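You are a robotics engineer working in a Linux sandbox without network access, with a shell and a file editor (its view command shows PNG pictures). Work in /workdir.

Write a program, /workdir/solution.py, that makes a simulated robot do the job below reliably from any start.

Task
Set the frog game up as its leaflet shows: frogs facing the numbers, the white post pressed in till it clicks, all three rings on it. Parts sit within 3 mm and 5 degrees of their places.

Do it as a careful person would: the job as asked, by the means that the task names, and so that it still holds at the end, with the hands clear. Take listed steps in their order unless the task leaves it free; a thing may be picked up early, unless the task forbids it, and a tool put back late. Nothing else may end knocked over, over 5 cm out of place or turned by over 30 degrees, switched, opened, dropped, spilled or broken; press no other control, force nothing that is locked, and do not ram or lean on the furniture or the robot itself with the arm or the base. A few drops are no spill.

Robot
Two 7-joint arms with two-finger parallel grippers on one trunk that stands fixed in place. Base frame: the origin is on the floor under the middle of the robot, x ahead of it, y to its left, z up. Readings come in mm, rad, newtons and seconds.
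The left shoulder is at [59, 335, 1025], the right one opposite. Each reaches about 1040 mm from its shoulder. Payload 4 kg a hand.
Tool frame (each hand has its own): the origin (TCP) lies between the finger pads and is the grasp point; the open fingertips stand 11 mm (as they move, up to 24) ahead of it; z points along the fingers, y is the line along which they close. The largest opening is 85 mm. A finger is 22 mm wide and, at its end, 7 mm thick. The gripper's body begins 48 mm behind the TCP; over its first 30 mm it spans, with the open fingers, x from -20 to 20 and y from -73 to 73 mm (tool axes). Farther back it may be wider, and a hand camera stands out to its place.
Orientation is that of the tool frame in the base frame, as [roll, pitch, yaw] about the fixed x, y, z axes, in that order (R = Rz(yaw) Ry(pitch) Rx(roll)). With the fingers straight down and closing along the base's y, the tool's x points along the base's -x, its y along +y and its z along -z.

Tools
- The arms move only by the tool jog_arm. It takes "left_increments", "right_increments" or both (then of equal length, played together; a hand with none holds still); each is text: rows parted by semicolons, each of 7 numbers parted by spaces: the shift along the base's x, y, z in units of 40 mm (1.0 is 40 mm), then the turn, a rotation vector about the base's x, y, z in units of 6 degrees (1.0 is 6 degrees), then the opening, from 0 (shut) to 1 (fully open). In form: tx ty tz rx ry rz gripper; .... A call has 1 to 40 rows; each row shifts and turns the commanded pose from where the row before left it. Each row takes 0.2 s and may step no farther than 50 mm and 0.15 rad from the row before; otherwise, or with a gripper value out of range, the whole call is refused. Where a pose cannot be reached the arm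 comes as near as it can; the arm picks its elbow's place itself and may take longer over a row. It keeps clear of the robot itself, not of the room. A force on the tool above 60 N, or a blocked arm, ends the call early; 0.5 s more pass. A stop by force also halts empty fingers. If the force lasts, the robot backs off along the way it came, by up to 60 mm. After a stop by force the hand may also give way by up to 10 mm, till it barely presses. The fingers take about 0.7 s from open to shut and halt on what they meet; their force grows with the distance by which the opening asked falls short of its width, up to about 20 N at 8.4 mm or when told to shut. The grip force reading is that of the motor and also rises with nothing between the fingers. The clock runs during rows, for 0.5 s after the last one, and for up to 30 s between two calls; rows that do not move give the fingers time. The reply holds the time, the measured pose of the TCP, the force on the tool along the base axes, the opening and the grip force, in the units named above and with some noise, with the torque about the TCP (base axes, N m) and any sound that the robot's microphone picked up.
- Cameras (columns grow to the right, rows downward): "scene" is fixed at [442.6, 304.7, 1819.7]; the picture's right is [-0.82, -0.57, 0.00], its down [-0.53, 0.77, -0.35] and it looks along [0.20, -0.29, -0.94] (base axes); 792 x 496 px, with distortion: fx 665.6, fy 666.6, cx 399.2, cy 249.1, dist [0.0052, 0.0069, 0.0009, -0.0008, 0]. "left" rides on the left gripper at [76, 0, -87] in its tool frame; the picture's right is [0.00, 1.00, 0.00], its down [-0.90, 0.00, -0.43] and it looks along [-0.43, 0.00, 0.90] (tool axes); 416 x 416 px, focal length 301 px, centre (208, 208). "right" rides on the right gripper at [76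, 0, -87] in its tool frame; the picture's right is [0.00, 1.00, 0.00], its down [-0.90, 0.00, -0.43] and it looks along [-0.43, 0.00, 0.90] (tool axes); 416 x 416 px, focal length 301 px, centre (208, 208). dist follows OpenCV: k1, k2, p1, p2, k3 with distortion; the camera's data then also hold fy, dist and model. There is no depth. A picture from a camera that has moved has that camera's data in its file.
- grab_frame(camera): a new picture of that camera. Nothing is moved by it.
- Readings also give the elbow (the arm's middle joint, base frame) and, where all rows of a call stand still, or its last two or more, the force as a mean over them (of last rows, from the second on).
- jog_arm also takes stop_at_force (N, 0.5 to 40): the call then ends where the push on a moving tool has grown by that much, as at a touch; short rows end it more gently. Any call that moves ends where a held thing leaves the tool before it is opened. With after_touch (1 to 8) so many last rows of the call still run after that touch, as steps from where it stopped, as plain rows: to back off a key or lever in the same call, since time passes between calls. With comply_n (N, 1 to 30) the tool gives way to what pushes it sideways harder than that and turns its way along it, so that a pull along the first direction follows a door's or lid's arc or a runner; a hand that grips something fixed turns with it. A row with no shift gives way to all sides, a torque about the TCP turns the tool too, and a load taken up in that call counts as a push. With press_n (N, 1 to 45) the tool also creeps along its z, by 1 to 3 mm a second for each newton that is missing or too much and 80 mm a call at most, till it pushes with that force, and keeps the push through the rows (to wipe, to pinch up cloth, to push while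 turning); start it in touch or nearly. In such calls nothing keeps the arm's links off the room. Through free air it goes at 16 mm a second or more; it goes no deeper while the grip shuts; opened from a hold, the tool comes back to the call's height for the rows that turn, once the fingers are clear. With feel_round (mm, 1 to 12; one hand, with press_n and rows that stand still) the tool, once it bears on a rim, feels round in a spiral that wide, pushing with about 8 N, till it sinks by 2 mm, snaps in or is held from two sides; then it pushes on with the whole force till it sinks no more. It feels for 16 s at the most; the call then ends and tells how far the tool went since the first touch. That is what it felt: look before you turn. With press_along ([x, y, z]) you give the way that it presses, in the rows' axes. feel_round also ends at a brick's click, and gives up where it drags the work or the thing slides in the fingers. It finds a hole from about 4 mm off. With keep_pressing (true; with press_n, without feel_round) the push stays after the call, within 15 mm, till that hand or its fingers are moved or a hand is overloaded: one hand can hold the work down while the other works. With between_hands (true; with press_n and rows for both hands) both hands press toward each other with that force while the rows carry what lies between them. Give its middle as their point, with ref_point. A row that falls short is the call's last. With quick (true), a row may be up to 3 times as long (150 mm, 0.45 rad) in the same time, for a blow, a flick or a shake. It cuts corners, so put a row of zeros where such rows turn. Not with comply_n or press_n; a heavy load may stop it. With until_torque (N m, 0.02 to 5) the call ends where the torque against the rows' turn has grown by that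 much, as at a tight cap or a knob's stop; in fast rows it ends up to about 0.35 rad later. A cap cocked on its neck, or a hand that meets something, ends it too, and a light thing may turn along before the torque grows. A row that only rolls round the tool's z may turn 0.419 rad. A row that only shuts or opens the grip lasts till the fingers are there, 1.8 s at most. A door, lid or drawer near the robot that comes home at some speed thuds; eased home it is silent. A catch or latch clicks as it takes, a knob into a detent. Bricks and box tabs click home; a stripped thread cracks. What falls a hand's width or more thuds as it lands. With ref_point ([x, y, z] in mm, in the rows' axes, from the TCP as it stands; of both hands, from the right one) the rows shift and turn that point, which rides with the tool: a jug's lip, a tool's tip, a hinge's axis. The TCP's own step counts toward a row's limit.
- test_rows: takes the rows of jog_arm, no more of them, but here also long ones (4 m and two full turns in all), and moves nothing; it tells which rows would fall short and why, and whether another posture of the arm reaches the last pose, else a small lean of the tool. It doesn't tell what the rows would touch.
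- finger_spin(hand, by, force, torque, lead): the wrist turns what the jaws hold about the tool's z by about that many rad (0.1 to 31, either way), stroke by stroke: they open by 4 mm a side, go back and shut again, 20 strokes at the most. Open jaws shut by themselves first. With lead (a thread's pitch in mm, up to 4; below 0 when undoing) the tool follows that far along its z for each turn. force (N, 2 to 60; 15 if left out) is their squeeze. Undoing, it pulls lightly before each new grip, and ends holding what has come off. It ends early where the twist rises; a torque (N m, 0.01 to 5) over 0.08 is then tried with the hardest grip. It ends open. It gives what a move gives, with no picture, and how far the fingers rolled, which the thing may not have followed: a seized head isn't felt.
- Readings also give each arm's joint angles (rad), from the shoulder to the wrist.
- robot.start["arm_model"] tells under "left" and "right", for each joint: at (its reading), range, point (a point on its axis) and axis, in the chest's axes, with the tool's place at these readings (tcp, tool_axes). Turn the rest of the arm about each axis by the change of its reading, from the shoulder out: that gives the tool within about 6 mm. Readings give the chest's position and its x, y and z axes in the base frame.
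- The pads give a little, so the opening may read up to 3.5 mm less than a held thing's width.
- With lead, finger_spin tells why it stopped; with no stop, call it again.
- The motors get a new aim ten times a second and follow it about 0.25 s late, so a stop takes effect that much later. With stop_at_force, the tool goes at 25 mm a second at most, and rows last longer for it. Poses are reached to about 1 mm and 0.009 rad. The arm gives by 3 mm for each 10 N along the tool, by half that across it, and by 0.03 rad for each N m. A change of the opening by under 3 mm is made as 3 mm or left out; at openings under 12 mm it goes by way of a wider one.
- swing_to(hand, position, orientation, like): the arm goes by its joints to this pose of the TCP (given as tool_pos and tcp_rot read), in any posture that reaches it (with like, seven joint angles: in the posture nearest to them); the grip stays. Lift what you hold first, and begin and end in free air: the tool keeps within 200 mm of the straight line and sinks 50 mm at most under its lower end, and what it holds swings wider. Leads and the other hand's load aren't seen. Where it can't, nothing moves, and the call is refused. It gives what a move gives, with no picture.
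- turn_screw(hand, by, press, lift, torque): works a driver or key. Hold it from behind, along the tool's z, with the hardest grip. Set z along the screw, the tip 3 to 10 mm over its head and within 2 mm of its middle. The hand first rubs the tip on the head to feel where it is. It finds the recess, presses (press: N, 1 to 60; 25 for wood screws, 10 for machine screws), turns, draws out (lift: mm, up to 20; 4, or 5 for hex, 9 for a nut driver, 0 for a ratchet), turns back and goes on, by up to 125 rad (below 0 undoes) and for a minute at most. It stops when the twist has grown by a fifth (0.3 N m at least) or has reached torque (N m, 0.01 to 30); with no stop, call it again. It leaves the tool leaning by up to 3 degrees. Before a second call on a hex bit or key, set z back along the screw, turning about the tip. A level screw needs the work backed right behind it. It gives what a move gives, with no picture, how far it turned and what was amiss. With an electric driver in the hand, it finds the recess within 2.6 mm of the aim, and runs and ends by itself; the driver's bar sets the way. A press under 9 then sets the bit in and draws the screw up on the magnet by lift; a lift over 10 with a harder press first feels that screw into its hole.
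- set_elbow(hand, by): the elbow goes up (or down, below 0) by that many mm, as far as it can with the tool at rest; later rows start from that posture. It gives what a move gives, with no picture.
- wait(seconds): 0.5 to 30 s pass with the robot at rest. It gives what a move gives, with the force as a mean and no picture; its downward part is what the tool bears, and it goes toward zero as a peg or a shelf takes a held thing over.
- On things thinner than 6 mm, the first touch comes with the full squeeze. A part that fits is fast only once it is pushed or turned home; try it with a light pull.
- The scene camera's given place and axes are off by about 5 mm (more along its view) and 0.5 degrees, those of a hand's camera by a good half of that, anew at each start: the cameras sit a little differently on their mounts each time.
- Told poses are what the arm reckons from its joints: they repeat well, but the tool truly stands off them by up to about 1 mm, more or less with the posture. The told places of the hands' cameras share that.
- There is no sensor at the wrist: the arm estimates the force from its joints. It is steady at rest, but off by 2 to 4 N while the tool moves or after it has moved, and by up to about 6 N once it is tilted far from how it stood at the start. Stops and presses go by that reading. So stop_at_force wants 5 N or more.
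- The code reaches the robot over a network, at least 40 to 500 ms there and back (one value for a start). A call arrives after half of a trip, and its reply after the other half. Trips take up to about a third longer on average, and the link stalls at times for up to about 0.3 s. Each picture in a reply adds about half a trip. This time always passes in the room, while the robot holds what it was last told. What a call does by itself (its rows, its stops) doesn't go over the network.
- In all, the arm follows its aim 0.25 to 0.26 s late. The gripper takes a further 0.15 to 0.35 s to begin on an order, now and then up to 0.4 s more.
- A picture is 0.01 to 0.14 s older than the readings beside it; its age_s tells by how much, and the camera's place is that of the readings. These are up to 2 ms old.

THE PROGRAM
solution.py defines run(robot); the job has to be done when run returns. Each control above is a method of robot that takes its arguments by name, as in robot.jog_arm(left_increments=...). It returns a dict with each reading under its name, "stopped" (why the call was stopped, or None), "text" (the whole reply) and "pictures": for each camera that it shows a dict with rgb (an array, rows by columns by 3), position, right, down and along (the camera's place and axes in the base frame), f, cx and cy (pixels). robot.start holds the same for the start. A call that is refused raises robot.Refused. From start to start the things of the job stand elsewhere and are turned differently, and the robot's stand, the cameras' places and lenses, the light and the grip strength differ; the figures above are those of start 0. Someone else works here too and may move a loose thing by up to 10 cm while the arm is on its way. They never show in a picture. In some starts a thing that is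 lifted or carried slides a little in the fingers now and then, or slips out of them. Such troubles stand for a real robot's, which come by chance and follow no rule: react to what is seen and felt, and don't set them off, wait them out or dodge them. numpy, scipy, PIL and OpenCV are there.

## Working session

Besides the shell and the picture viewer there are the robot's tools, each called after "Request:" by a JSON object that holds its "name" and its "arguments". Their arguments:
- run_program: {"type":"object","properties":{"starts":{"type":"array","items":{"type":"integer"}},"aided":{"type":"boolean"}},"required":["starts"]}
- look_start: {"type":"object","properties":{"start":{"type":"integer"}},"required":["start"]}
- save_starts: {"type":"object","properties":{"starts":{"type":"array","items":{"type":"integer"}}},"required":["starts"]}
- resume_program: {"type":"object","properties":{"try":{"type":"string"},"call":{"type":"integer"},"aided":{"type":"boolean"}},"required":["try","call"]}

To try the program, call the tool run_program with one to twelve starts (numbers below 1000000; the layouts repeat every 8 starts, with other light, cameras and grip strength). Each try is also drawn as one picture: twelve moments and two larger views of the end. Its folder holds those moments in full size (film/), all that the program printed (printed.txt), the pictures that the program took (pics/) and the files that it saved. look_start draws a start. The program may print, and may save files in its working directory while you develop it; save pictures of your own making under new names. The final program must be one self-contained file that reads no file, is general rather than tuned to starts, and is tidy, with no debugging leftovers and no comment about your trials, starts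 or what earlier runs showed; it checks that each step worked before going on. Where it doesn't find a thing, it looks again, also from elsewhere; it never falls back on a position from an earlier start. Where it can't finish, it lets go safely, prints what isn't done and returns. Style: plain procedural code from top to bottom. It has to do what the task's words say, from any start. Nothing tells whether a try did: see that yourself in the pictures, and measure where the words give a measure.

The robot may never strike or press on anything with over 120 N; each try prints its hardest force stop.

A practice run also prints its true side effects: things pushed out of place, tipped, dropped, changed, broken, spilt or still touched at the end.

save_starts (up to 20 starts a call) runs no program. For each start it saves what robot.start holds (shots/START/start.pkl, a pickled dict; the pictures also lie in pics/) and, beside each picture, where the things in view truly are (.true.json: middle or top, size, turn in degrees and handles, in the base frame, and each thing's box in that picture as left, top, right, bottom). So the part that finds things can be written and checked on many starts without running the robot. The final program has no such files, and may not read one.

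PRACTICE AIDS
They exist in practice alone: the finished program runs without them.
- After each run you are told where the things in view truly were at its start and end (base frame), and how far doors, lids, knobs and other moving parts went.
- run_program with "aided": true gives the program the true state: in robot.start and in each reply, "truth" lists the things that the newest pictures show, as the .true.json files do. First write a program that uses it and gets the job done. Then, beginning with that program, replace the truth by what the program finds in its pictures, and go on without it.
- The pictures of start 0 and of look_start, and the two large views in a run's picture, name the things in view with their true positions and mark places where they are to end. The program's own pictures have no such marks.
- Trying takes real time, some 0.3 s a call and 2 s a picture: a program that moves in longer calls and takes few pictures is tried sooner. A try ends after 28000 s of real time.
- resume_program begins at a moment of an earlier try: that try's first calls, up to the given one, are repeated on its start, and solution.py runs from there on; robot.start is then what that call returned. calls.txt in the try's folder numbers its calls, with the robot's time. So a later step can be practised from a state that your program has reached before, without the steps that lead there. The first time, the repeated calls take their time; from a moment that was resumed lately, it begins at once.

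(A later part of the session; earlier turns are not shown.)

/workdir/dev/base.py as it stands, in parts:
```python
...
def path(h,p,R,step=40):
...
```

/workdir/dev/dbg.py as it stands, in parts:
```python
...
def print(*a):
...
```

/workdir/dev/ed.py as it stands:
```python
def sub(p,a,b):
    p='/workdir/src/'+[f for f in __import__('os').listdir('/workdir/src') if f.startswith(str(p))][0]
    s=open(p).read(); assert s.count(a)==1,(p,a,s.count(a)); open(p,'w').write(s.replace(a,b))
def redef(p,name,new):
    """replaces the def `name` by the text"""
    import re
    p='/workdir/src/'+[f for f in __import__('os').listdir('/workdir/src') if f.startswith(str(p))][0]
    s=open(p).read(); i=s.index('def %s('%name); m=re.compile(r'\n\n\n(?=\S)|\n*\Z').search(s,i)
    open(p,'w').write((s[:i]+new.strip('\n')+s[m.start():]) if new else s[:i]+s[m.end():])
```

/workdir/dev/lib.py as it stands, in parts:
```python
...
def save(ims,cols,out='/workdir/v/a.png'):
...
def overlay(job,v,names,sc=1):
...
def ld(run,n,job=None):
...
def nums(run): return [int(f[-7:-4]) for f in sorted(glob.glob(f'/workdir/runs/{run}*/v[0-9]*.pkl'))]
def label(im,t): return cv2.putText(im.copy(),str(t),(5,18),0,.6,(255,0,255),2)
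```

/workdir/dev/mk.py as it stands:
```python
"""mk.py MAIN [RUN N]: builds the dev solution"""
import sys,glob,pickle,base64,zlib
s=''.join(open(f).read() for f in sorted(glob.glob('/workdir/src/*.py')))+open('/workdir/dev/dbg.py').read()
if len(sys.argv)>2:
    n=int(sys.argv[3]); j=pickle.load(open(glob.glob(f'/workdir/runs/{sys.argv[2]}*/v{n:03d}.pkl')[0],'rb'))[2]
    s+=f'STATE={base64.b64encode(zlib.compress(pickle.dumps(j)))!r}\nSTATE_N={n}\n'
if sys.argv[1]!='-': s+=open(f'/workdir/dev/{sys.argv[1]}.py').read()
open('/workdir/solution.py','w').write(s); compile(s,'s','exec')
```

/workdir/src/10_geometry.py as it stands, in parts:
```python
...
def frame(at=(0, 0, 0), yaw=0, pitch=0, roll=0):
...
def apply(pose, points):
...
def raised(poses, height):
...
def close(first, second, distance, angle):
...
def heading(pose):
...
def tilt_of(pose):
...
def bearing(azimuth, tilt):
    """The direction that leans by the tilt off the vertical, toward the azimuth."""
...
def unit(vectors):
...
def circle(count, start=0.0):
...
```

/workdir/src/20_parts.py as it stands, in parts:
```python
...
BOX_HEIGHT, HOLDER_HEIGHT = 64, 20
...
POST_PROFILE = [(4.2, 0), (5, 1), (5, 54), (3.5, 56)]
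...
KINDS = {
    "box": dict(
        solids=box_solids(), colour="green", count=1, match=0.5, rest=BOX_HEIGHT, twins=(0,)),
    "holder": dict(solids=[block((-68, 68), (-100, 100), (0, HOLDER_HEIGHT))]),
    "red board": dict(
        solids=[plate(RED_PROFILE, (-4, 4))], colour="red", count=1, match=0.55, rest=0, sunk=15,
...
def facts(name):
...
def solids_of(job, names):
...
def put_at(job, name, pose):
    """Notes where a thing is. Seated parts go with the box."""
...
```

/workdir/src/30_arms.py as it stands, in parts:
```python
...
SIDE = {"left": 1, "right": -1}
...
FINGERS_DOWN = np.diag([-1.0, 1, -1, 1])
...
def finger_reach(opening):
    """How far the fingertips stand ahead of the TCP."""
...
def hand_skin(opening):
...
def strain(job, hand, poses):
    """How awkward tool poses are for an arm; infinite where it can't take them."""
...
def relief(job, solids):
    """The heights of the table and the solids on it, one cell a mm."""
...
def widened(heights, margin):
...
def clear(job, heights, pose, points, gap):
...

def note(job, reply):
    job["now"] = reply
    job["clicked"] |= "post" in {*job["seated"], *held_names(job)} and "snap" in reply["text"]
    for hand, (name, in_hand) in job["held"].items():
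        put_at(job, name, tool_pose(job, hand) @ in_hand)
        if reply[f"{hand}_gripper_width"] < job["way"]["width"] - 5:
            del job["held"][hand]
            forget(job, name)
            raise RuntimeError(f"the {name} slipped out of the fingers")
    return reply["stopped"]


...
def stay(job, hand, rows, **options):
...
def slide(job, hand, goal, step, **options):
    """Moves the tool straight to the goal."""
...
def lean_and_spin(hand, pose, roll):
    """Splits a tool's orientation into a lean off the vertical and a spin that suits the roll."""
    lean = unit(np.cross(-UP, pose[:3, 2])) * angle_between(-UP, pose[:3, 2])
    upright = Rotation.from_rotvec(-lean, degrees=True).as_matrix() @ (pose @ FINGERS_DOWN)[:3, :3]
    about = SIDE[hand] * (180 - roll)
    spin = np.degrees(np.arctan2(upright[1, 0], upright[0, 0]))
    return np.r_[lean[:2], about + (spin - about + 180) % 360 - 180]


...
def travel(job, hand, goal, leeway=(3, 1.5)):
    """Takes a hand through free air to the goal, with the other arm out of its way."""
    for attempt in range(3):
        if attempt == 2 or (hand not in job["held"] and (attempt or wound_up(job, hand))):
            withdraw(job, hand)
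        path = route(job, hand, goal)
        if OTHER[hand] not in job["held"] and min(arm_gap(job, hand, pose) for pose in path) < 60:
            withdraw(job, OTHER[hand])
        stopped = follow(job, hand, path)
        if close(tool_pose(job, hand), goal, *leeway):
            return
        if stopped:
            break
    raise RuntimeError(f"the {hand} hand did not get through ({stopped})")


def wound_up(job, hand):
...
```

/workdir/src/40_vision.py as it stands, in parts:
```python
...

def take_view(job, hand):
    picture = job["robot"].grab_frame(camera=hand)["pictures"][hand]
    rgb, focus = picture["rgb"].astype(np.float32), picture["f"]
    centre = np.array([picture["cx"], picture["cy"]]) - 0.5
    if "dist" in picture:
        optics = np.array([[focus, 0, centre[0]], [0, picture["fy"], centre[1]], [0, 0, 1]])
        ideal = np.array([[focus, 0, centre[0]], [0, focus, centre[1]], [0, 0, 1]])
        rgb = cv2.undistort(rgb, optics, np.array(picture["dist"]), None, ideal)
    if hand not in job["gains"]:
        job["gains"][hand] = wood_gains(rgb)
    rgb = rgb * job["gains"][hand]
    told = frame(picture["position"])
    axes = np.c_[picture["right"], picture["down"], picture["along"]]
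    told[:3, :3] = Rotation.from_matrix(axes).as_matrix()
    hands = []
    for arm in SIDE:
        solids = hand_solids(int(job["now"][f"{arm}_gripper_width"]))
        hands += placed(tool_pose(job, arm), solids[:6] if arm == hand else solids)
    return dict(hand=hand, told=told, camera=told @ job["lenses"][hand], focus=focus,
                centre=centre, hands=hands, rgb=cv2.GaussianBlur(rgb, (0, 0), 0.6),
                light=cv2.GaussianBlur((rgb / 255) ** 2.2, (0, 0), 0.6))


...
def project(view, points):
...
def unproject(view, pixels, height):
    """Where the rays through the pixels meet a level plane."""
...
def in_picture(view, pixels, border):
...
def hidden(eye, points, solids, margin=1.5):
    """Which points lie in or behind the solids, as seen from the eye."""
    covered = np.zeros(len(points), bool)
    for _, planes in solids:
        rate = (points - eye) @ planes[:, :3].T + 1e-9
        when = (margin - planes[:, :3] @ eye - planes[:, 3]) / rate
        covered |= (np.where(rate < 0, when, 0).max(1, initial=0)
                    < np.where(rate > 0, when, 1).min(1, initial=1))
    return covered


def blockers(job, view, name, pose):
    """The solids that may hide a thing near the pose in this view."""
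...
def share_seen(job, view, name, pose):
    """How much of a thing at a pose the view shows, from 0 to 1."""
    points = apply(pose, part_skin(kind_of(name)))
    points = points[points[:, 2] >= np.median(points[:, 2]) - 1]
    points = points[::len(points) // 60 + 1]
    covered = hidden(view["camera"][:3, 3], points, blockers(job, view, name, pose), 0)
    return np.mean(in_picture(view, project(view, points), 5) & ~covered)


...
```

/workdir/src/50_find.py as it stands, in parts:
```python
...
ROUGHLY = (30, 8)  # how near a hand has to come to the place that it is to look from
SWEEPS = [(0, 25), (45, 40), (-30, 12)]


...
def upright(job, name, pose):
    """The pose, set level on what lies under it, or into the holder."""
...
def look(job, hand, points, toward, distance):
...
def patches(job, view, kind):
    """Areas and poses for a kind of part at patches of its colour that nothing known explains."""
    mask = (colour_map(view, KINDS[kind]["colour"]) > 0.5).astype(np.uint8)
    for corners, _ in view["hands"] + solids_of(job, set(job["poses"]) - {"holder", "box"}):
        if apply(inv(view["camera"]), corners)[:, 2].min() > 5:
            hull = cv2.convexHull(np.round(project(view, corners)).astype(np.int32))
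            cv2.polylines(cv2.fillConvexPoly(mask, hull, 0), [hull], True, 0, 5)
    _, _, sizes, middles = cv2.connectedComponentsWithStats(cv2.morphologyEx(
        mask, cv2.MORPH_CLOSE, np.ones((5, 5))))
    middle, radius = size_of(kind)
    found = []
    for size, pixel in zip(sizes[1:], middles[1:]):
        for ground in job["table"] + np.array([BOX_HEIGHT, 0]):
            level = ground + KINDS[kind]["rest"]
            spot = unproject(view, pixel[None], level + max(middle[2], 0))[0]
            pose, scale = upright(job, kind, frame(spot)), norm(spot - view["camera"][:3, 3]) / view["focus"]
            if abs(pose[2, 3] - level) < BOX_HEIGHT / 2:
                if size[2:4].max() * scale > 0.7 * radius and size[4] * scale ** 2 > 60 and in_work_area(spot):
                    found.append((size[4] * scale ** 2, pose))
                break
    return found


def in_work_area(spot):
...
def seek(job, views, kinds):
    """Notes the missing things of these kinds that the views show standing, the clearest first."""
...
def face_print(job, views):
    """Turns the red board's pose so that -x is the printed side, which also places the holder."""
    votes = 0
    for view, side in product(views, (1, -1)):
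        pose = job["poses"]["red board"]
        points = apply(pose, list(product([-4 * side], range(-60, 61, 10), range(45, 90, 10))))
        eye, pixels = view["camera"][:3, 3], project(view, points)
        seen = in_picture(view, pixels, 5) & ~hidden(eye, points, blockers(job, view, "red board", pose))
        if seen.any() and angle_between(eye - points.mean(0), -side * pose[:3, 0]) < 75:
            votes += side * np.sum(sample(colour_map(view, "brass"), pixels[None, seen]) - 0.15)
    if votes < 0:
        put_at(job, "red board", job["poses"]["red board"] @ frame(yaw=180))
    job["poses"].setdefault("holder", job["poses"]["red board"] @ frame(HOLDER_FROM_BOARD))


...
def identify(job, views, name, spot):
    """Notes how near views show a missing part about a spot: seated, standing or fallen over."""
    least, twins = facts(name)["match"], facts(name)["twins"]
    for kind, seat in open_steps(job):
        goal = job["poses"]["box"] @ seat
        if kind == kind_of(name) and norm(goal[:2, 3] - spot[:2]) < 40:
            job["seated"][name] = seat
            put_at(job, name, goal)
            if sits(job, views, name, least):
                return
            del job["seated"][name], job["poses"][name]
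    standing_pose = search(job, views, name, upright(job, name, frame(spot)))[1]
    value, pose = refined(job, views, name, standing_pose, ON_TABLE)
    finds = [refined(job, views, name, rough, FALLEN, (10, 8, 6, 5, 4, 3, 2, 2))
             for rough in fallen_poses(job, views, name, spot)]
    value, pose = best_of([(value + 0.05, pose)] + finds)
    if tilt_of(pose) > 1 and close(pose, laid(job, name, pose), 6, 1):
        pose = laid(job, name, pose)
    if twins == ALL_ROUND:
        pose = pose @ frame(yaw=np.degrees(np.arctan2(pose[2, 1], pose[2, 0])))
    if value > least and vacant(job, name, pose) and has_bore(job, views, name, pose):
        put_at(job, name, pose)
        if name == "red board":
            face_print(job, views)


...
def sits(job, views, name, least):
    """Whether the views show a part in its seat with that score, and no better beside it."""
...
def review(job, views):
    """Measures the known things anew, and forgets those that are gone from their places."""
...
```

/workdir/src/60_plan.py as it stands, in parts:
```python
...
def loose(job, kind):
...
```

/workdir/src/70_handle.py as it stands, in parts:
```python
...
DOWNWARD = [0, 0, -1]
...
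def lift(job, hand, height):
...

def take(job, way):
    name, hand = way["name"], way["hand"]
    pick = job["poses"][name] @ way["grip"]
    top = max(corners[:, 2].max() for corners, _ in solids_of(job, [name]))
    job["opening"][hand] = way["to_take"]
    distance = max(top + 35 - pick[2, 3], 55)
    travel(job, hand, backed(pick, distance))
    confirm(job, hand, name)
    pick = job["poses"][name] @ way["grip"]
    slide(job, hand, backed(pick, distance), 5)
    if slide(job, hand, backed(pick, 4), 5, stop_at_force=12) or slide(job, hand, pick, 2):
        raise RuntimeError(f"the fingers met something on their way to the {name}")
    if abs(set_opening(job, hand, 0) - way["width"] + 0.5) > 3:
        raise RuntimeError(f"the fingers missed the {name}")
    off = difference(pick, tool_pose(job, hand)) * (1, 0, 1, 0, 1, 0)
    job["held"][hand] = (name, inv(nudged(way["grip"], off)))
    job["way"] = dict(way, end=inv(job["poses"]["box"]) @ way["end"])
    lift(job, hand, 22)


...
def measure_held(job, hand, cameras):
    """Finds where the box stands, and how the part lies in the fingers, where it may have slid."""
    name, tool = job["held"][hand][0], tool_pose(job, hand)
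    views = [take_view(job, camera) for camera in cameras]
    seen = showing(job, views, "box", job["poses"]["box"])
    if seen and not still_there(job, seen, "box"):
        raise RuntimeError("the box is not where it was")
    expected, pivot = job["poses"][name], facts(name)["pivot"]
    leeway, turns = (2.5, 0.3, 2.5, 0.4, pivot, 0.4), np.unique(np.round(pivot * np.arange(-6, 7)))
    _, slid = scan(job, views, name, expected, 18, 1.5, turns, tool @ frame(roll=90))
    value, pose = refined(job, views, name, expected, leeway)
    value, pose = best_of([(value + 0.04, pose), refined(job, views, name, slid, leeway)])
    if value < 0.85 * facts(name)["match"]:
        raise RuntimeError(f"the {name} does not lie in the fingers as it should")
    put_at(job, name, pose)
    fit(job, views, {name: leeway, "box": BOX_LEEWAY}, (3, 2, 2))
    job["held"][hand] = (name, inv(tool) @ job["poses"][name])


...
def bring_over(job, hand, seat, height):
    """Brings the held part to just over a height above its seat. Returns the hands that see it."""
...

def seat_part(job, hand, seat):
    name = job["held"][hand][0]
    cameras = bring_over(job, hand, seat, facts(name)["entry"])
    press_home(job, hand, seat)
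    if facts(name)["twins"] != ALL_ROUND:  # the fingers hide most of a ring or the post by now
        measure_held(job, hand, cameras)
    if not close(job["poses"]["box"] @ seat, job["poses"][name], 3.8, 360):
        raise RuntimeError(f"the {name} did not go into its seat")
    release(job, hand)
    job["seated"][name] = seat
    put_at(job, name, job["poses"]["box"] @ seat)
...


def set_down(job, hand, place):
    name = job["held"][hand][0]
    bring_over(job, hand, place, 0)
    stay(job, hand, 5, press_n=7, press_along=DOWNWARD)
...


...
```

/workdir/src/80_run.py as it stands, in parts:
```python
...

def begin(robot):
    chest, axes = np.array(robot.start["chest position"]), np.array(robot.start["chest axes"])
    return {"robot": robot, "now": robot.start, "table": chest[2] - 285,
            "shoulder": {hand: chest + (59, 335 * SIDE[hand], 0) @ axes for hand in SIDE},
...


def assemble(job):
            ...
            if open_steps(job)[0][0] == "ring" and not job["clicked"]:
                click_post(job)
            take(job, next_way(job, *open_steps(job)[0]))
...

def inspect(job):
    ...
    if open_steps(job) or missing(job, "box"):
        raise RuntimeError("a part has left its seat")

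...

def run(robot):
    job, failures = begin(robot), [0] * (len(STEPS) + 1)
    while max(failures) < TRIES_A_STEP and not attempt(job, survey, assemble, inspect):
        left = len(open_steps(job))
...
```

```bash
cd /workdir; awk '/#54[0-9]|#55[0-9]|#56[0-9]|#57[0-9]|#58[0-9]|#59[0-9]/' runs/022_start23/log.txt | cut -c1-240 | head -60
```

```text
  #553 held post 0.18 [-0.52 -0.40 -0.04 -0.13 0.63 0.15]
  #553 held post 0.54 [-9.26 -0.09 -13.98 0.02 2.77 0.06]
  #553 fit post 0.54 [0.02 0.07 1.21 0.05 0.26 -0.01]; box 0.84 [-0.17 0.43 0.04 0.05 0.03 0.19]
  #556 held post 0.49 [0.46 0.01 1.02 -0.03 -0.13 -0.02]
  #556 held post 0.49 [0.53 0.02 3.01 -0.01 0.19 -0.01]
  #556 fit post 0.49 [0.04 0.01 1.38 -0.05 0.27 -0.04]; box 0.89 [-0.02 -0.22 0.08 0.06 0.02 -0.09]
    #559 off seat [0.15 -1.40 4.11 -0.23 -0.08 -0.05] [-1.9, 1.1, -0.2]
    #560 jog_a [('press', 12)] [-2.5, -1.3, 11.2] 10.0 stops so far: 1
    #560 off seat [-2.20 -1.98 -3.58 -0.55 0.62 -0.32] [-2.5, -1.3, 11.2]
  NOT SITTING red board 0.78 #569
  #569 forget red board (818.2 -73.7 793.1 | -22.8 0.1 0.1)
survey #569 box 735 -39 804 -23; holder 717 -329 740 10; ring 1 556 191 740 -2; ring 2 697 245 740 -2; ring 3 653 382 740 2; post 528 -399 951 -180 MISSING ['red board']
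  #574 fit box 0.69 [-1.06 -0.61 0.07 0.01 -0.01 -0.09]
  #574 held post 0.29 [0.40 0.01 -0.20 0.02 -1.74 0.01]
  #574 held post 0.47 [8.89 -0.50 14.36 0.26 -8.30 0.38]
  #574 fit post 0.47 [-0.09 0.02 -0.40 0.07 -0.04 0.01]; box 0.69 [-0.53 -0.32 -0.06 -0.02 -0.01 0.01]
  #578 fit box 0.66 [-1.28 -0.52 0.08 0.01 -0.01 0.01]
  #578 held post 0.65 [0.23 0.06 0.87 0.07 0.12 -0.01]
  #578 held post 0.65 [0.28 0.09 1.00 0.10 0.12 -0.01]
  #578 fit post 0.65 [-0.07 0.03 -0.36 0.03 -0.07 -0.00]; box 0.68 [-0.66 -0.18 -0.12 -0.00 0.00 0.01]
    #581 off seat [0.24 -0.27 4.17 -0.12 -0.10 -0.02] [-2.0, -0.3, -1.9]
    #582 jog_a [('press', 12)] [-1.9, -0.7, 11.0] 10.0 stops so far: 1
    #582 off seat [-1.10 -0.71 -0.16 -0.42 0.60 -0.21] [-1.9, -0.7, 11.0]
    #589 set_e [('hand', 'left')] [-1.6, 0.9, 2.9] 85.1 stops so far: 1
    #595 swing [('hand', 'right')] [-1.9, -0.8, -0.5] 24.1 stops so far: 1
```

```bash
cd /workdir; for s in 19 25; do echo "--- $s"; grep -v -E "fit |off seat|held |jog_a|swing|odd post|^survey" runs/022_start$s/log.txt | cut -c1-170 | head -60; done
```

```text
--- 19
MESS small frog 1 (0, -100, 0) inf 
MESS small frog 2 (80, 0, 0) 6.503192775114422 (781.4 378.6 766.8 | -31.0 0.0 80.0)
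Trouble: the left hand did not get through (None).
MESS big frog (0, 90, 0) 4.936301300926111 (684.9 192.6 778.7 | -27.8 90.0 -111.0)
MESS bridge 1 (0, 80, 0) 3.6568873654455345 (543.9 -338.1 760.0 | -95.9 80.0 0.0)
MESS post (0, 70, 0) 7.3218259888039405 (521.2 -245.2 756.4 | -70.4 70.0 0.0)
  #79 forget big frog (684.2 192.2 766.7 | -9.2 89.8 -92.5)
  #79 forget bridge 1 (542.2 -338.0 748.0 | -96.3 79.7 -0.3)
  #79 forget post (519.6 -243.7 744.4 | -70.1 69.8 0.1)
  #100 identify big frog [687. 244. 772.] -> (686.5 229.2 779.6 | -98.6 45.5 178.8) tilt 135 score 0.73 
  #109 identify bridge 1 [ 520. -357.  761.] -> (542.5 -335.6 748.1 | -71.4 89.7 25.6) tilt 90 score 0.58 
  #117 identify post [ 527. -269.  768.] -> (517.6 -240.5 745.1 | 109.1 -89.2 -0.0) tilt 89 score 0.81 
== small frog 2 left cost 0.3 w30 lean 25>25  t 602.3 call 129
== small frog 1 left cost 0.2 w30 lean 20>20  t 664.5 call 155
== big frog left cost 10.8 w46 lean 45>55 STOPOVER (761.5 345.2 755.2 | 60.0 35.0 0.0) t 727.1 call 183
  NO WATCHER
  #207 forget big frog (762.7 344.7 755.4 | 60.0 34.6 -0.2)
  #215 identify big frog [755. 340. 772.] -> (760.6 340.9 740.1 | 59.9 0.0 -0.0) tilt 0 score 0.77 
== big frog left cost 2.9 w46 lean 30>30  t 834.6 call 215
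== spinner left cost 2.4 w56 lean 10>10  t 917.5 call 241
== bridge 2 right cost 0.7 w16 lean 15>15  t 982.4 call 267
  #274 forget bridge 2 (538.5 -204.1 762.6 | 155.4 0.2 0.0)
Trouble: the bridge 2 slipped out of the fingers.
  #297 identify bridge 2 [ 538. -201.  761.] -> (540.2 -201.4 740.5 | 154.6 -0.0 0.0) tilt 0 score 0.62 
== bridge 2 right cost 0.7 w16 lean 15>15  t 1079.4 call 297
== bridge 1 right cost 7.9 w53 lean 45>45 STOPOVER (530.0 0.0 740.1 | -30.0 0.0 0.0) t 1171.4 call 325
Trouble: the fingers missed the bridge 1.
  #348 forget bridge 1 (543.4 -336.7 748.3 | -73.5 89.7 23.4)
  #354 identify bridge 1 [ 552. -401.  761.] -> no 0.34
  #364 identify bridge 1 [ 579. -425.  761.] -> (581.9 -403.4 748.1 | 53.8 -89.7 16.5) tilt 90 score 0.52 
== bridge 1 right cost 8.2 w53 lean 45>45 STOPOVER (530.0 0.0 740.1 | 150.0 0.0 0.0) t 1322.8 call 364
== bridge 1 right cost 0.3 w16 lean 15>15  t 1413.0 call 387
== red board right cost 2.9 w8 lean 40>40  t 1490.5 call 415
== blue board 1 right cost 0.8 w8 lean 35>35  t 1550.1 call 441
== blue board 2 right cost 0.8 w8 lean 25>25  t 1620.2 call 468
== post right cost 3.9 w10 lean 34>55  t 1681.3 call 494
  NO WATCHER
  #518 forget post (597.1 -89.7 791.7 | 140.2 0.0 0.1)
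Trouble: the post slipped out of the fingers.
  NOT SITTING post -0.11 #541
  #541 identify post [ 597. -110.  832.] -> (578.7 -124.6 809.1 | -155.2 -89.4 -0.0) tilt 89 score 0.89 
== post right cost 11.9 w10 lean 19>70 STOPOVER (610.0 180.0 740.1 | 165.0 0.0 0.0) t 1840.6 call 541
== post left cost 0.1 w10 lean 20>20  t 1926.5 call 565
== ring 3 left cost 0.1 w28 lean 25>25  t 2018.8 call 596
== ring 1 left cost 0.2 w28 lean 15>15  t 2089.9 call 621
== ring 2 left cost 0.4 w28 lean 15>15  t 2153.4 call 645
The frog game is set up.
--- 25
MESS small frog 1 (0, 90, 0) 5.593035192209529 (686.8 202.2 769.3 | 110.8 90.0 31.0)
  #36 forget small frog 1 (712.2 157.2 740.1 | -10.2 -0.0 0.0)
Trouble: the small frog 1 is not where it was.
MESS big frog (-80, 0, 0) inf 
MESS bridge 2 (110, 0, 0) 5.357398205951532 (541.7 -196.0 785.9 | -143.8 -0.0 110.0)
MESS spinner (45, 0, 0) 1.6590711026818425 (632.3 357.0 774.5 | 124.9 -0.0 45.0)
MESS ring 1 (0, 90, 0) 6.894452397077452 (563.3 196.5 766.3 | 72.4 90.0 162.5)
  #65 forget ring 1 (561.9 191.4 762.4 | 0.1 0.1 -0.1)
Trouble: the ring 1 slipped out of the fingers.
  #65 forget bridge 2 (542.8 -195.7 774.0 | -143.8 0.3 110.2)
  #65 forget spinner (632.8 356.9 762.5 | 125.1 -0.1 44.9)
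  #86 identify small frog 1 [768. 171. 763.] -> no 0.29
  #92 identify small frog 1 [772. 174. 763.] -> no 0.36
  #101 identify small frog 1 [650. 184. 763.] -> (653.6 186.7 740.2 | -18.0 -0.0 0.0) tilt 0 score 0.65 
  #109 identify spinner [632. 356. 755.] -> (618.6 346.9 754.9 | 125.2 0.0 -0.0) tilt 0 score 0.54 
  #117 identify bridge 2 [ 515. -156.  761.] -> (517.3 -159.5 781.8 | 36.3 -0.3 -171.7) tilt 172 score 0.59 
  #124 identify ring 1 [562. 192. 745.] -> (562.3 192.7 740.0 | -20.2 -0.0 -0.0) tilt 0 score 0.63 
== small frog 2 left cost 0.9 w30 lean 30>30  t 607.6 call 140
== small frog 1 left cost 0.4 w30 lean 15>15  t 666.8 call 167
== big frog left cost 2.8 w46 lean 30>30  t 713.6 call 193
== spinner left cost 2.1 w56 lean 20>20  t 762.5 call 219
== bridge 1 right cost 1.0 w16 lean 25>25  t 815.0 call 245
== bridge 2 right cost 7.1 w16 lean 42>40 STOPOVER (570.0 248.9 766.5 | 0.0 0.0 -90.0) t 880.3 call 272
  #292 forget bridge 2 (570.2 248.2 765.5 | -0.1 -0.2 -89.9)
  #299 identify bridge 2 [570. 262. 761.] -> (570.9 248.9 766.9 | 0.2 -0.4 -90.9) tilt 91 score 0.58 
== bridge 2 left cost 5.3 w16 lean 56>35  t 1009.5 call 301
== red board left cost 2.6 w8 lean 50>50  t 1111.5 call 335
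== blue board 1 right cost 0.7 w8 lean 25>25  t 1163.8 call 361
== blue board 2 right cost 0.7 w8 lean 25>25  t 1232.2 call 390
== post right cost 0.1 w10 lean 20>20  t 1290.6 call 418
== ring 3 left cost 0.1 w28 lean 20>20  t 1353.9 call 450
== ring 2 left cost 0.2 w28 lean 15>15  t 1416.0 call 475
== ring 1 left cost 0.4 w28 lean 20>20  t 1472.1 call 499
The frog game is set up.
```

```bash
cd /workdir; awk '/#32[5-9]|#33[0-3]/' runs/022_start19/log.txt | cut -c1-240; sed -n 326,334p runs/022_start19/calls.txt | cut -c1-200; cat > /tmp/v1.py <<'E'
exec(open('dev/lib.py').read())
ims=[]
ns=[n for n in nums('022_start19') if 324<n<372]; print(ns)
for n in ns:
    j,v=ld('022_start19',n)
    if v['hand']=='right': ims.append(label(overlay(j,v,[k for k in j['poses'] if k.startswith('bridge')]),n))
save(ims[:8],4)
E
python /tmp/v1.py
```

```text
  #328 fit bridge 1 0.50 [-0.12 0.81 -0.41 2.42 -0.01 -0.02]
326 1184.1 s jog_arm
327 1185.7 s jog_arm
328 1186.2 s grab_frame
329 1187.8 s jog_arm
330 1191.1 s jog_arm
331 1192.9 s jog_arm
332 1195.8 s jog_arm
333 1197.8 s jog_arm
334 1200.1 s jog_arm
[328, 337, 339, 341, 343, 346, 348, 350, 352, 354, 358, 360, 364, 367]
```

View /workdir/v/a.png

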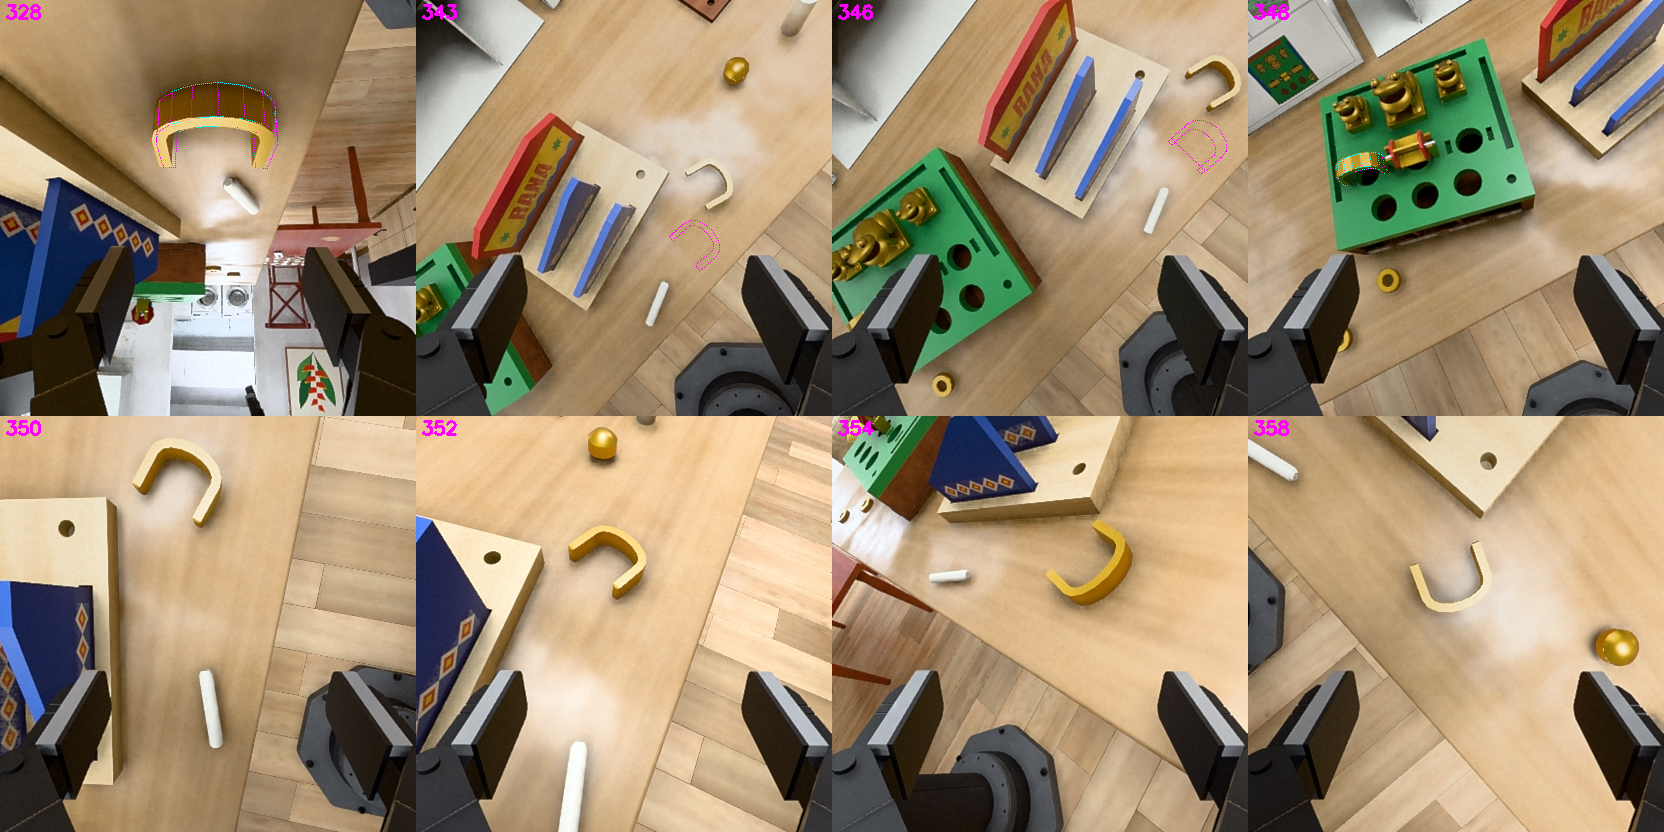

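```bash
cd /workdir; awk 'length>100 {print FILENAME":"FNR": "$0}' src/*.py; cat src/*.py > /tmp/all.py; python -m pyflakes /tmp/all.py 2>&1 | head; python - <<'E'
import ast,re
s=open('/tmp/all.py').read(); t=ast.parse(s)
names=[n.name for n in t.body if isinstance(n,ast.FunctionDef)]+[x.id for n in t.body if isinstance(n,ast.Assign) for tg in n.targets for x in ast.walk(tg) if isinstance(x,ast.Name)]
for n in names:
    if len(re.findall(r'\b'+n+r'\b',s))<2: print('unused',n)
top=set(names)
for f in t.body:
    if isinstance(f,ast.FunctionDef):
        loc={x.id for x in ast.walk(f) if isinstance(x,ast.Name) and isinstance(x.ctx,ast.Store)}|{a.arg for x in ast.walk(f) if isinstance(x,ast.arguments) for a in x.args}
        if loc&top: print('shadow',f.name,loc&top)
print([f.name for f in t.body if isinstance(f,ast.FunctionDef) and not ast.get_docstring(f) and f.end_lineno-f.lineno>6])
E
grep -h "snap" runs/021*/log.txt runs/022*/log.txt | cut -c1-200 | head -20; grep -c "press', 22" runs/021*/log.txt runs/022*/log.txt | tr '\n' ' '
```

```text
src/40_vision.py:173:         normals = unit((project(view, points + 0.2 * along) - project(view, points))[:, ::-1] * (-1, 1))
src/40_vision.py:194:         gate = colour[:, 6:-18] * np.maximum(rgb[:, 6:-18, 1] > rgb[:, 18:-6, 1], 1 - colour[:, 18:-6])
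src/50_find.py:95:             pose, scale = upright(job, kind, frame(spot)), norm(spot - view["camera"][:3, 3]) / view["focus"]
src/50_find.py:97:                 if size[2:4].max() * scale > 0.7 * radius and size[4] * scale ** 2 > 60 and in_work_area(spot):
src/50_find.py:168:         rounds = [np.c_[radius * circle(24), np.full(24, 9 * (eye[2] > 0))] for radius in (4.5, 10.7)]
src/50_find.py:190:         seen = in_picture(view, pixels, 5) & ~hidden(eye, points, blockers(job, view, "red board", pose))
src/50_find.py:203:     for kinds in (["blue board", "spinner"], ["post"], ["big frog", "small frog", "bridge", "ring"]):
src/50_find.py:210:     for hand, (azimuth, tilt, distance) in product(SIDE, [(0, 45, 280), (80, 45, 260), (0, 5, 230)]):
src/50_find.py:324:     return any(close(raised(job["seated"][name], 9), seat, 1, 360) for seat in job["seated"].values())
src/60_plan.py:214:         return cost + min(10 + tilt_of(place) / 10, *(cost_of(job, name, place, end) for end in ends))
src/60_plan.py:228:     poses, goal = {name: job["poses"][name] for name in loose(job, kind)}, job["poses"]["box"] @ seat
src/70_handle.py:127:     if not sits(job, [take_view(job, camera) for camera in cameras], name, 0.8 * facts(name)["match"]):
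src/70_handle.py:161:         angle_between(option[1][:3, 2], -UP)) + 100 * (not clear(job, heights, option[1], hand_skin(0), 6)))
src/80_run.py:35:     review(job, [look(job, hand, middle, bearing(front - 25 * SIDE[hand], 35), 290) for hand in SIDE])
src/80_run.py:59:         tool = next((tools[i] for i in np.argsort(costs) if clear(job, heights, tools[i], points, -3)),
python3.13: No module named pyflakes
unused run
shadow lean_and_spin {'upright'}
shadow travel {'attempt'}
shadow hidden {'covered'}
shadow share_seen {'covered'}
shadow patches {'ground'}
['note', 'take_view', 'take', 'seat_part', 'set_down', 'run']
    #351 jog_a [('press', 22)] [-0.1, -0.5, 19.4] 0.0 heard: snap
    #345 jog_a [('press', 22)] [-2.9, -0.3, 20.0] 0.0 heard: snap
    #430 jog_a [('press', 22)] [-0.8, -1.6, 19.2] 0.0 heard: snap
    #339 jog_a [('press', 22)] [-1.8, -1.5, 19.9] 0.0 heard: snap
    #319 jog_a [('press', 22)] [-1.9, -0.9, 20.5] 0.0 heard: snap
    #342 jog_a [('stop_', 8)] [-2.1, -2.2, 17.0] 0.0 heard: snap
    #348 jog_a [('press', 22)] [-0.8, -2.2, 20.4] 0.0 heard: snap
    #319 jog_a [('press', 22)] [-3.7, 0.6, 21.1] 0.0 heard: snap
    #561 jog_a [('press', 22)] [-5.8, -1.5, 20.7] 0.0 heard: snap
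    #344 jog_a [] [0.8, 0.5, 11.6] 0.0 heard: snap
    #337 jog_a [('press', 22)] [-3.0, -1.5, 21.4] 0.0 heard: snap
    #342 jog_a [('press', 22)] [-2.7, -0.2, 20.3] 0.0 heard: snap
    #595 jog_a [('press', 22)] [-1.6, 0.3, 21.6] 0.0 heard: snap
    #620 jog_a [('press', 22)] [-3.3, -1.2, 20.4] 0.0 heard: snap | stops so far: 1
    #447 jog_a [] [3.8, 0.4, 12.3] 0.0 heard: snap
runs/021_start28/log.txt:1 runs/021_start29/log.txt:1 runs/021_start30/log.txt:1 runs/021_start31/log.txt:1 runs/021_start32/log.txt:1 runs/021_start33/log.txt:1 runs/021_start34/log.txt:1 runs/021_start35/log.txt:1 runs/021_start36/log.txt:1 runs/021_start37/log.txt:1 runs/021_start38/log.txt:1 runs/021_start39/log.txt:1 runs/022_start19/log.txt:1 runs/022_start23/log.txt:1 runs/022_start25/log.txt:1 
```

```bash
cd /workdir; grep -B7 -A4 "#344 jog_a \[\]" runs/021_start37/log.txt | cut -c1-200; echo; grep -B7 -A4 "#447 jog_a \[\]" runs/022_start25/log.txt | cut -c1-200; echo;  grep -B7 -A2 "#351 jog_a" runs/021_start28/log.txt | cut -c1-200; sed -n 340,348p runs/021_start37/calls.txt
```

```text
  #330 held post 0.66 [0.12 -0.14 0.20 0.02 0.33 -0.00]
  #330 held post 0.66 [0.12 -0.14 0.20 0.02 0.33 -0.00]
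  #330 fit post 0.67 [0.25 -0.10 0.52 -0.04 -0.04 -0.00]; box 0.80 [0.06 -0.01 0.11 0.02 0.00 -0.03]
    #333 off seat [0.16 0.37 4.39 0.04 -0.32 0.05] [2.1, -0.6, 1.1]
    #334 jog_a [('press', 12)] [-1.3, -2.4, 12.0] 9.9 
    #334 off seat [0.31 0.20 1.30 0.01 -0.43 -0.07] [-1.3, -2.4, 12.0]
    #343 jog_a [('press', 22)] [-2.9, -0.9, 21.3] 0.0 
    #344 jog_a [] [0.8, 0.5, 11.6] 0.0 heard: snap
    #346 jog_a [('press', 33)] [-3.1, -1.2, 32.3] 0.0 
== ring 3 left cost 0.1 w28 lean 20>20  t 963.0 call 347
  #349 fit ring 3 0.67 [-0.43 -0.29 0.06 0.00 0.00 1.01]
  #359 fit box 0.76 [0.74 2.76 -0.29 -0.02 -0.01 0.08]

  #433 held post 0.75 [0.11 -0.04 0.15 0.08 0.08 0.01]
  #433 held post 0.75 [0.11 -0.04 0.15 0.08 0.08 0.01]
  #433 fit post 0.75 [0.04 -0.08 0.25 -0.03 0.05 0.00]; box 0.78 [0.38 -0.34 0.01 -0.00 -0.01 -0.03]
    #436 off seat [-0.25 -0.12 4.42 0.01 -0.04 -0.17] [-0.3, 1.6, 0.5]
    #437 jog_a [('press', 12)] [-3.6, 0.7, 11.8] 10.0 
    #437 off seat [0.46 -0.26 1.83 -0.03 -0.19 -0.25] [-3.6, 0.7, 11.8]
    #446 jog_a [('press', 22)] [-1.9, -2.9, 21.3] 0.0 
    #447 jog_a [] [3.8, 0.4, 12.3] 0.0 heard: snap
    #449 jog_a [('press', 33)] [-1.6, -2.5, 32.1] 0.0 
== ring 3 left cost 0.1 w28 lean 20>20  t 1353.9 call 450
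  #452 fit ring 3 0.70 [-0.28 0.57 0.06 0.00 0.00 -0.35]
  #462 fit box 0.56 [-0.87 -0.12 0.19 0.02 0.01 0.12]

  #338 fit box 0.78 [-0.38 -0.21 0.11 -0.01 0.00 -0.01]
  #338 held post 0.71 [0.23 0.03 1.25 -0.27 -0.05 0.00]
  #338 held post 0.71 [0.22 0.10 1.54 -0.31 -0.00 0.00]
  #338 fit post 0.72 [-0.08 -0.14 -0.62 0.03 -0.10 0.00]; box 0.82 [-0.62 -0.08 -0.07 -0.01 0.01 0.01]
    #341 off seat [-0.04 0.19 5.00 0.28 -0.03 0.25] [0.1, 2.8, -0.3]
    #342 jog_a [('press', 12)] [-3.8, 0.5, 12.2] 9.9 
    #342 off seat [-0.09 0.19 1.50 0.32 -0.18 0.21] [-3.8, 0.5, 12.2]
    #351 jog_a [('press', 22)] [-0.1, -0.5, 19.4] 0.0 heard: snap
== ring 3 left cost 0.1 w28 lean 20>20  t 858.5 call 352
  #354 fit ring 3 0.72 [0.23 0.17 -0.06 0.00 0.00 0.33]
340 949.7 s jog_arm
341 952.0 s jog_arm
342 954.1 s jog_arm
343 955.8 s jog_arm
344 957.3 s jog_arm
345 958.8 s jog_arm
346 960.5 s jog_arm
347 963.0 s jog_arm
348 968.4 s jog_arm
```

```bash
cd /workdir; python - <<'E'
exec(open('dev/ed.py').read())
# 30
sub(30,'''    upright = Rotation.from_rotvec(-lean, degrees=True).as_matrix() @ (pose @ FINGERS_DOWN)[:3, :3]
    about = SIDE[hand] * (180 - roll)
    spin = np.degrees(np.arctan2(upright[1, 0], upright[0, 0]))
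''','''    erect = Rotation.from_rotvec(-lean, degrees=True).as_matrix() @ (pose @ FINGERS_DOWN)[:3, :3]
    spin, about = heading(erect), SIDE[hand] * (180 - roll)
''')
sub(30,'''    for attempt in range(3):
        if attempt == 2 or (hand not in job["held"] and (attempt or wound_up(job, hand))):''','''    for failed in range(3):
        if failed == 2 or (hand not in job["held"] and (failed or wound_up(job, hand))):''')
sub(30,'''def note(job, reply):
    job["now"] = reply
''','''def note(job, reply):
    """Takes in a move's readings: the post's click, and a held part's pose or its loss."""
    job["now"] = reply
''')
# 40
sub(40,'''def take_view(job, hand):
''','''def take_view(job, hand):
    """A hand camera's picture in standard colours, with the camera's pose and the hands in it."""
''')
sub(40,'''        normals = unit((project(view, points + 0.2 * along) - project(view, points))[:, ::-1] * (-1, 1))
''','''        tangents = project(view, points + 0.2 * along) - project(view, points)
        normals = unit(tangents[:, ::-1] * (-1, 1))
''')
sub(40,'''        gate = colour[:, 6:-18] * np.maximum(rgb[:, 6:-18, 1] > rgb[:, 18:-6, 1], 1 - colour[:, 18:-6])
''','''        darker = rgb[:, 18:-6, 1] < rgb[:, 6:-18, 1]
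        gate = colour[:, 6:-18] * np.maximum(darker, 1 - colour[:, 18:-6])
''')
sub(40,'''    covered = np.zeros(len(points), bool)''','''    behind = np.zeros(len(points), bool)''')
sub(40,'''        covered |= (np.where(rate < 0, when, 0).max(1, initial=0)
                    < np.where(rate > 0, when, 1).min(1, initial=1))
    return covered''','''        behind |= (np.where(rate < 0, when, 0).max(1, initial=0)
                   < np.where(rate > 0, when, 1).min(1, initial=1))
    return behind''')
sub(40,'''    covered = hidden(view["camera"][:3, 3], points, blockers(job, view, name, pose), 0)
    return np.mean(in_picture(view, project(view, points), 5) & ~covered)''','''    behind = hidden(view["camera"][:3, 3], points, blockers(job, view, name, pose), 0)
    return np.mean(in_picture(view, project(view, points), 5) & ~behind)''')
# 50
sub(50,'''    for size, pixel in zip(sizes[1:], middles[1:]):
        for ground in job["table"] + np.array([BOX_HEIGHT, 0]):
            level = ground + KINDS[kind]["rest"]
            spot = unproject(view, pixel[None], level + max(middle[2], 0))[0]
            pose, scale = upright(job, kind, frame(spot)), norm(spot - view["camera"][:3, 3]) / view["focus"]
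            if abs(pose[2, 3] - level) < BOX_HEIGHT / 2:
                if size[2:4].max() * scale > 0.7 * radius and size[4] * scale ** 2 > 60 and in_work_area(spot):
                    found.append((size[4] * scale ** 2, pose))
                break
''','''    for size, pixel in zip(sizes[1:], middles[1:]):
        for level in job["table"] + KINDS[kind]["rest"] + np.array([BOX_HEIGHT, 0]):
            spot = unproject(view, pixel[None], level + max(middle[2], 0))[0]
            pose = upright(job, kind, frame(spot))
            if abs(pose[2, 3] - level) < BOX_HEIGHT / 2:
                scale = norm(spot - view["camera"][:3, 3]) / view["focus"]
                length, area = size[2:4].max() * scale, size[4] * scale ** 2
                if length > 0.7 * radius and area > 60 and in_work_area(spot):
                    found.append((area, pose))
                break
''')
sub(50,'''        rounds = [np.c_[radius * circle(24), np.full(24, 9 * (eye[2] > 0))] for radius in (4.5, 10.7)]
''','''        heights = np.full(24, 9 * (eye[2] > 0))
        rounds = [np.c_[radius * circle(24), heights] for radius in (4.5, 10.7)]
''')
sub(50,'''    votes = 0
    for view, side in product(views, (1, -1)):
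        pose = job["poses"]["red board"]
''','''    pose, votes = job["poses"]["red board"], 0
    for view, side in product(views, (1, -1)):
''')
sub(50,'''        seen = in_picture(view, pixels, 5) & ~hidden(eye, points, blockers(job, view, "red board", pose))
''','''        in_front = blockers(job, view, "red board", pose)
        seen = in_picture(view, pixels, 5) & ~hidden(eye, points, in_front)
''')
sub(50,'''put_at(job, "red board", job["poses"]["red board"] @ frame(yaw=180))''','''put_at(job, "red board", pose @ frame(yaw=180))''')
sub(50,'''    for kinds in (["blue board", "spinner"], ["post"], ["big frog", "small frog", "bridge", "ring"]):
        seek(job, views, kinds)
''','''    seek(job, views, ["blue board", "spinner"])
    seek(job, views, ["post"])
    seek(job, views, ["big frog", "small frog", "bridge", "ring"])
''')
sub(50,'''    for hand, (azimuth, tilt, distance) in product(SIDE, [(0, 45, 280), (80, 45, 260), (0, 5, 230)]):
''','''    for hand, (azimuth, tilt, distance) in product(SIDE, BOX_VIEWS):
''')
sub(50,'''SWEEPS = [(0, 25), (45, 40), (-30, 12)]
''','''SWEEPS = [(0, 25), (45, 40), (-30, 12)]  # azimuth and tilt of the looks over the table
BOX_VIEWS = [(0, 45, 280), (80, 45, 260), (0, 5, 230)]  # the like, and the distance, for the box
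''')
sub(50,'''    return any(close(raised(job["seated"][name], 9), seat, 1, 360) for seat in job["seated"].values())''','''    above = raised(job["seated"][name], 9)
    return any(close(above, seat, 1, 360) for seat in job["seated"].values())''')
# 60
sub(60,'''        return cost + min(10 + tilt_of(place) / 10, *(cost_of(job, name, place, end) for end in ends))
''','''        onward = min(cost_of(job, name, place, end) for end in ends)
        return cost + min(onward, 10 + tilt_of(place) / 10)
''')
sub(60,'''    poses, goal = {name: job["poses"][name] for name in loose(job, kind)}, job["poses"]["box"] @ seat
''','''    goal = job["poses"]["box"] @ seat
    poses = {name: job["poses"][name] for name in loose(job, kind)}
''')
# 70
sub(70,'''def take(job, way):
''','''def take(job, way):
    """Goes to a part, checks that it is there, grips it and lifts it."""
''')
sub(70,'''def seat_part(job, hand, seat):
    name = job["held"][hand][0]
    cameras = bring_over(job, hand, seat, facts(name)["entry"])
''','''def seat_part(job, hand, seat):
    """Puts the held part into its seat, and checks it there before and after letting go."""
    name = job["held"][hand][0]
    cameras = bring_over(job, hand, seat, facts(name)["entry"])
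    if name == "post":
        job["clicked"] = False
''')
sub(70,'''    if not sits(job, [take_view(job, camera) for camera in cameras], name, 0.8 * facts(name)["match"]):
''','''    views = [take_view(job, camera) for camera in cameras]
    if not sits(job, views, name, 0.8 * facts(name)["match"]):
''')
sub(70,'''def set_down(job, hand, place):
''','''def set_down(job, hand, place):
    """Puts the held part on the table. If it doesn't stand there, looks how it has settled."""
''')
redef(70,'click_post','''
def pressing_pose(job):
    """The hand, and its pose, that best reaches the seated post's top with shut fingers."""
    top = apply(job["poses"]["post"], (0, 0, POST_PROFILE[-1][1]))
    heights = widened(relief(job, solids_of(job, set(job["poses"]) - {"post"})), 5)
    options = []
    for hand, yaw, lean in product(SIDE, range(0, 360, 15), (0, 8)):
        tip = frame(top, yaw, lean) @ FINGERS_DOWN @ frame((0, 0, -finger_reach(0)))
        cramped = not clear(job, heights, tip, hand_skin(0), 6)
        options.append((strain(job, hand, tip) + np.radians(lean) + 100 * cramped, hand, tip))
    return min(options, key=lambda option: option[0])[1:]


def click_post(job):
    """Presses on the seated post's top, harder each time, till it clicks."""
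    hand, tip = pressing_pose(job)
    job["opening"][hand] = 0
    travel(job, hand, raised(tip, 30))
    for force in (26, 34, 42):
        slide(job, hand, raised(tip, 5), 5)
        slide(job, hand, raised(tip, -3), 1.5, stop_at_force=8)
        stay(job, hand, 5, press_n=force, press_along=DOWNWARD)
        lift(job, hand, 30)
        if job["clicked"]:
            return
    raise RuntimeError("the post did not click")
''')
# 80
sub(80,'''    review(job, [look(job, hand, middle, bearing(front - 25 * SIDE[hand], 35), 290) for hand in SIDE])
''','''    views = [look(job, hand, middle, bearing(front - 25 * SIDE[hand], 35), 290) for hand in SIDE]
    review(job, views)
''')
sub(80,'''        tool = next((tools[i] for i in np.argsort(costs) if clear(job, heights, tools[i], points, -3)),
                    tools[costs.argmin()])
''','''        tools = tools[np.argsort(costs)]
        tool = next((tool for tool in tools if clear(job, heights, tool, points, -3)), tools[0])
''')
sub(80,'''def run(robot):
''','''def run(robot):
    """Sets the game up, looking anew after each trouble, and tells what is left undone."""
''')
sub(80,'''def begin(robot):
    chest''','''def begin(robot):
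    """The notes before the first look. The table's height is a guess till it is measured."""
    chest''')
E
awk 'length>100 {print FILENAME":"FNR": "$0}' src/*.py; cat src/*.py > /tmp/all.py; python -c "
import sys; sys.path.insert(0,'/tmp'); import all"; head -c 1200 /tmp/all.py | tail -c 700; grep -n -B3 "^# ------" /tmp/all.py | head -60
```

```text
scipy.spatial import ConvexHull
from scipy.spatial.transform import Rotation

# ---------------------------------------------------------------- poses and solids

UP = np.array([0.0, 0.0, 1.0])


def frame(at=(0, 0, 0), yaw=0, pitch=0, roll=0):
    pose = np.eye(4)
    pose[:3, :3] = Rotation.from_euler("ZYX", [yaw, pitch, roll], degrees=True).as_matrix()
    pose[:3, 3] = at
    return pose


def apply(pose, points):
    return np.asarray(points) @ pose[:3, :3].T + pose[:3, 3]


def shifted(poses, by):
    """One or several poses, moved along the base's axes."""
    moved = np.array(poses)
    moved[..., :3, 3] += by
    return moved


def raised(poses, height):
    return shifted(poses, UP15-from scipy.spatial import ConvexHull
16-from scipy.spatial.transform import Rotation
17-
18:# ---------------------------------------------------------------- poses and solids
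--
140-    return np.vstack(points)
141-
142-
143:# ---------------------------------------------------------------- the game's parts
--
336-            if not any(close(seat, taken, 1, 360) for taken in job["seated"].values())]
337-
338-
339:# ---------------------------------------------------------------- the arms and their room
--
614-            note(job, job["robot"].set_elbow(hand=hand, by=150))
615-
616-
617:# ---------------------------------------------------------------- seeing
--
948-    return [views[i] for i in np.argsort(shares, kind="stable")[::-1] if shares[i] > 0.35]
949-
950-
951:# ---------------------------------------------------------------- finding things
--
1303-        raise RuntimeError("the box is not to be seen")
1304-
1305-
1306:# ---------------------------------------------------------------- planning
--
1549-    return best
1550-
1551-
1552:# ---------------------------------------------------------------- handling parts
--
1763-    confirm(job, hand, "box")
1764-
1765-
1766:# ---------------------------------------------------------------- the job
```

```bash
cd /workdir; python - <<'E'
exec(open('dev/ed.py').read())
sub(80,'"a part has left its seat"','"not every part is in its seat"')
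E
python dev/mk.py -
```

```text
(no output)
```

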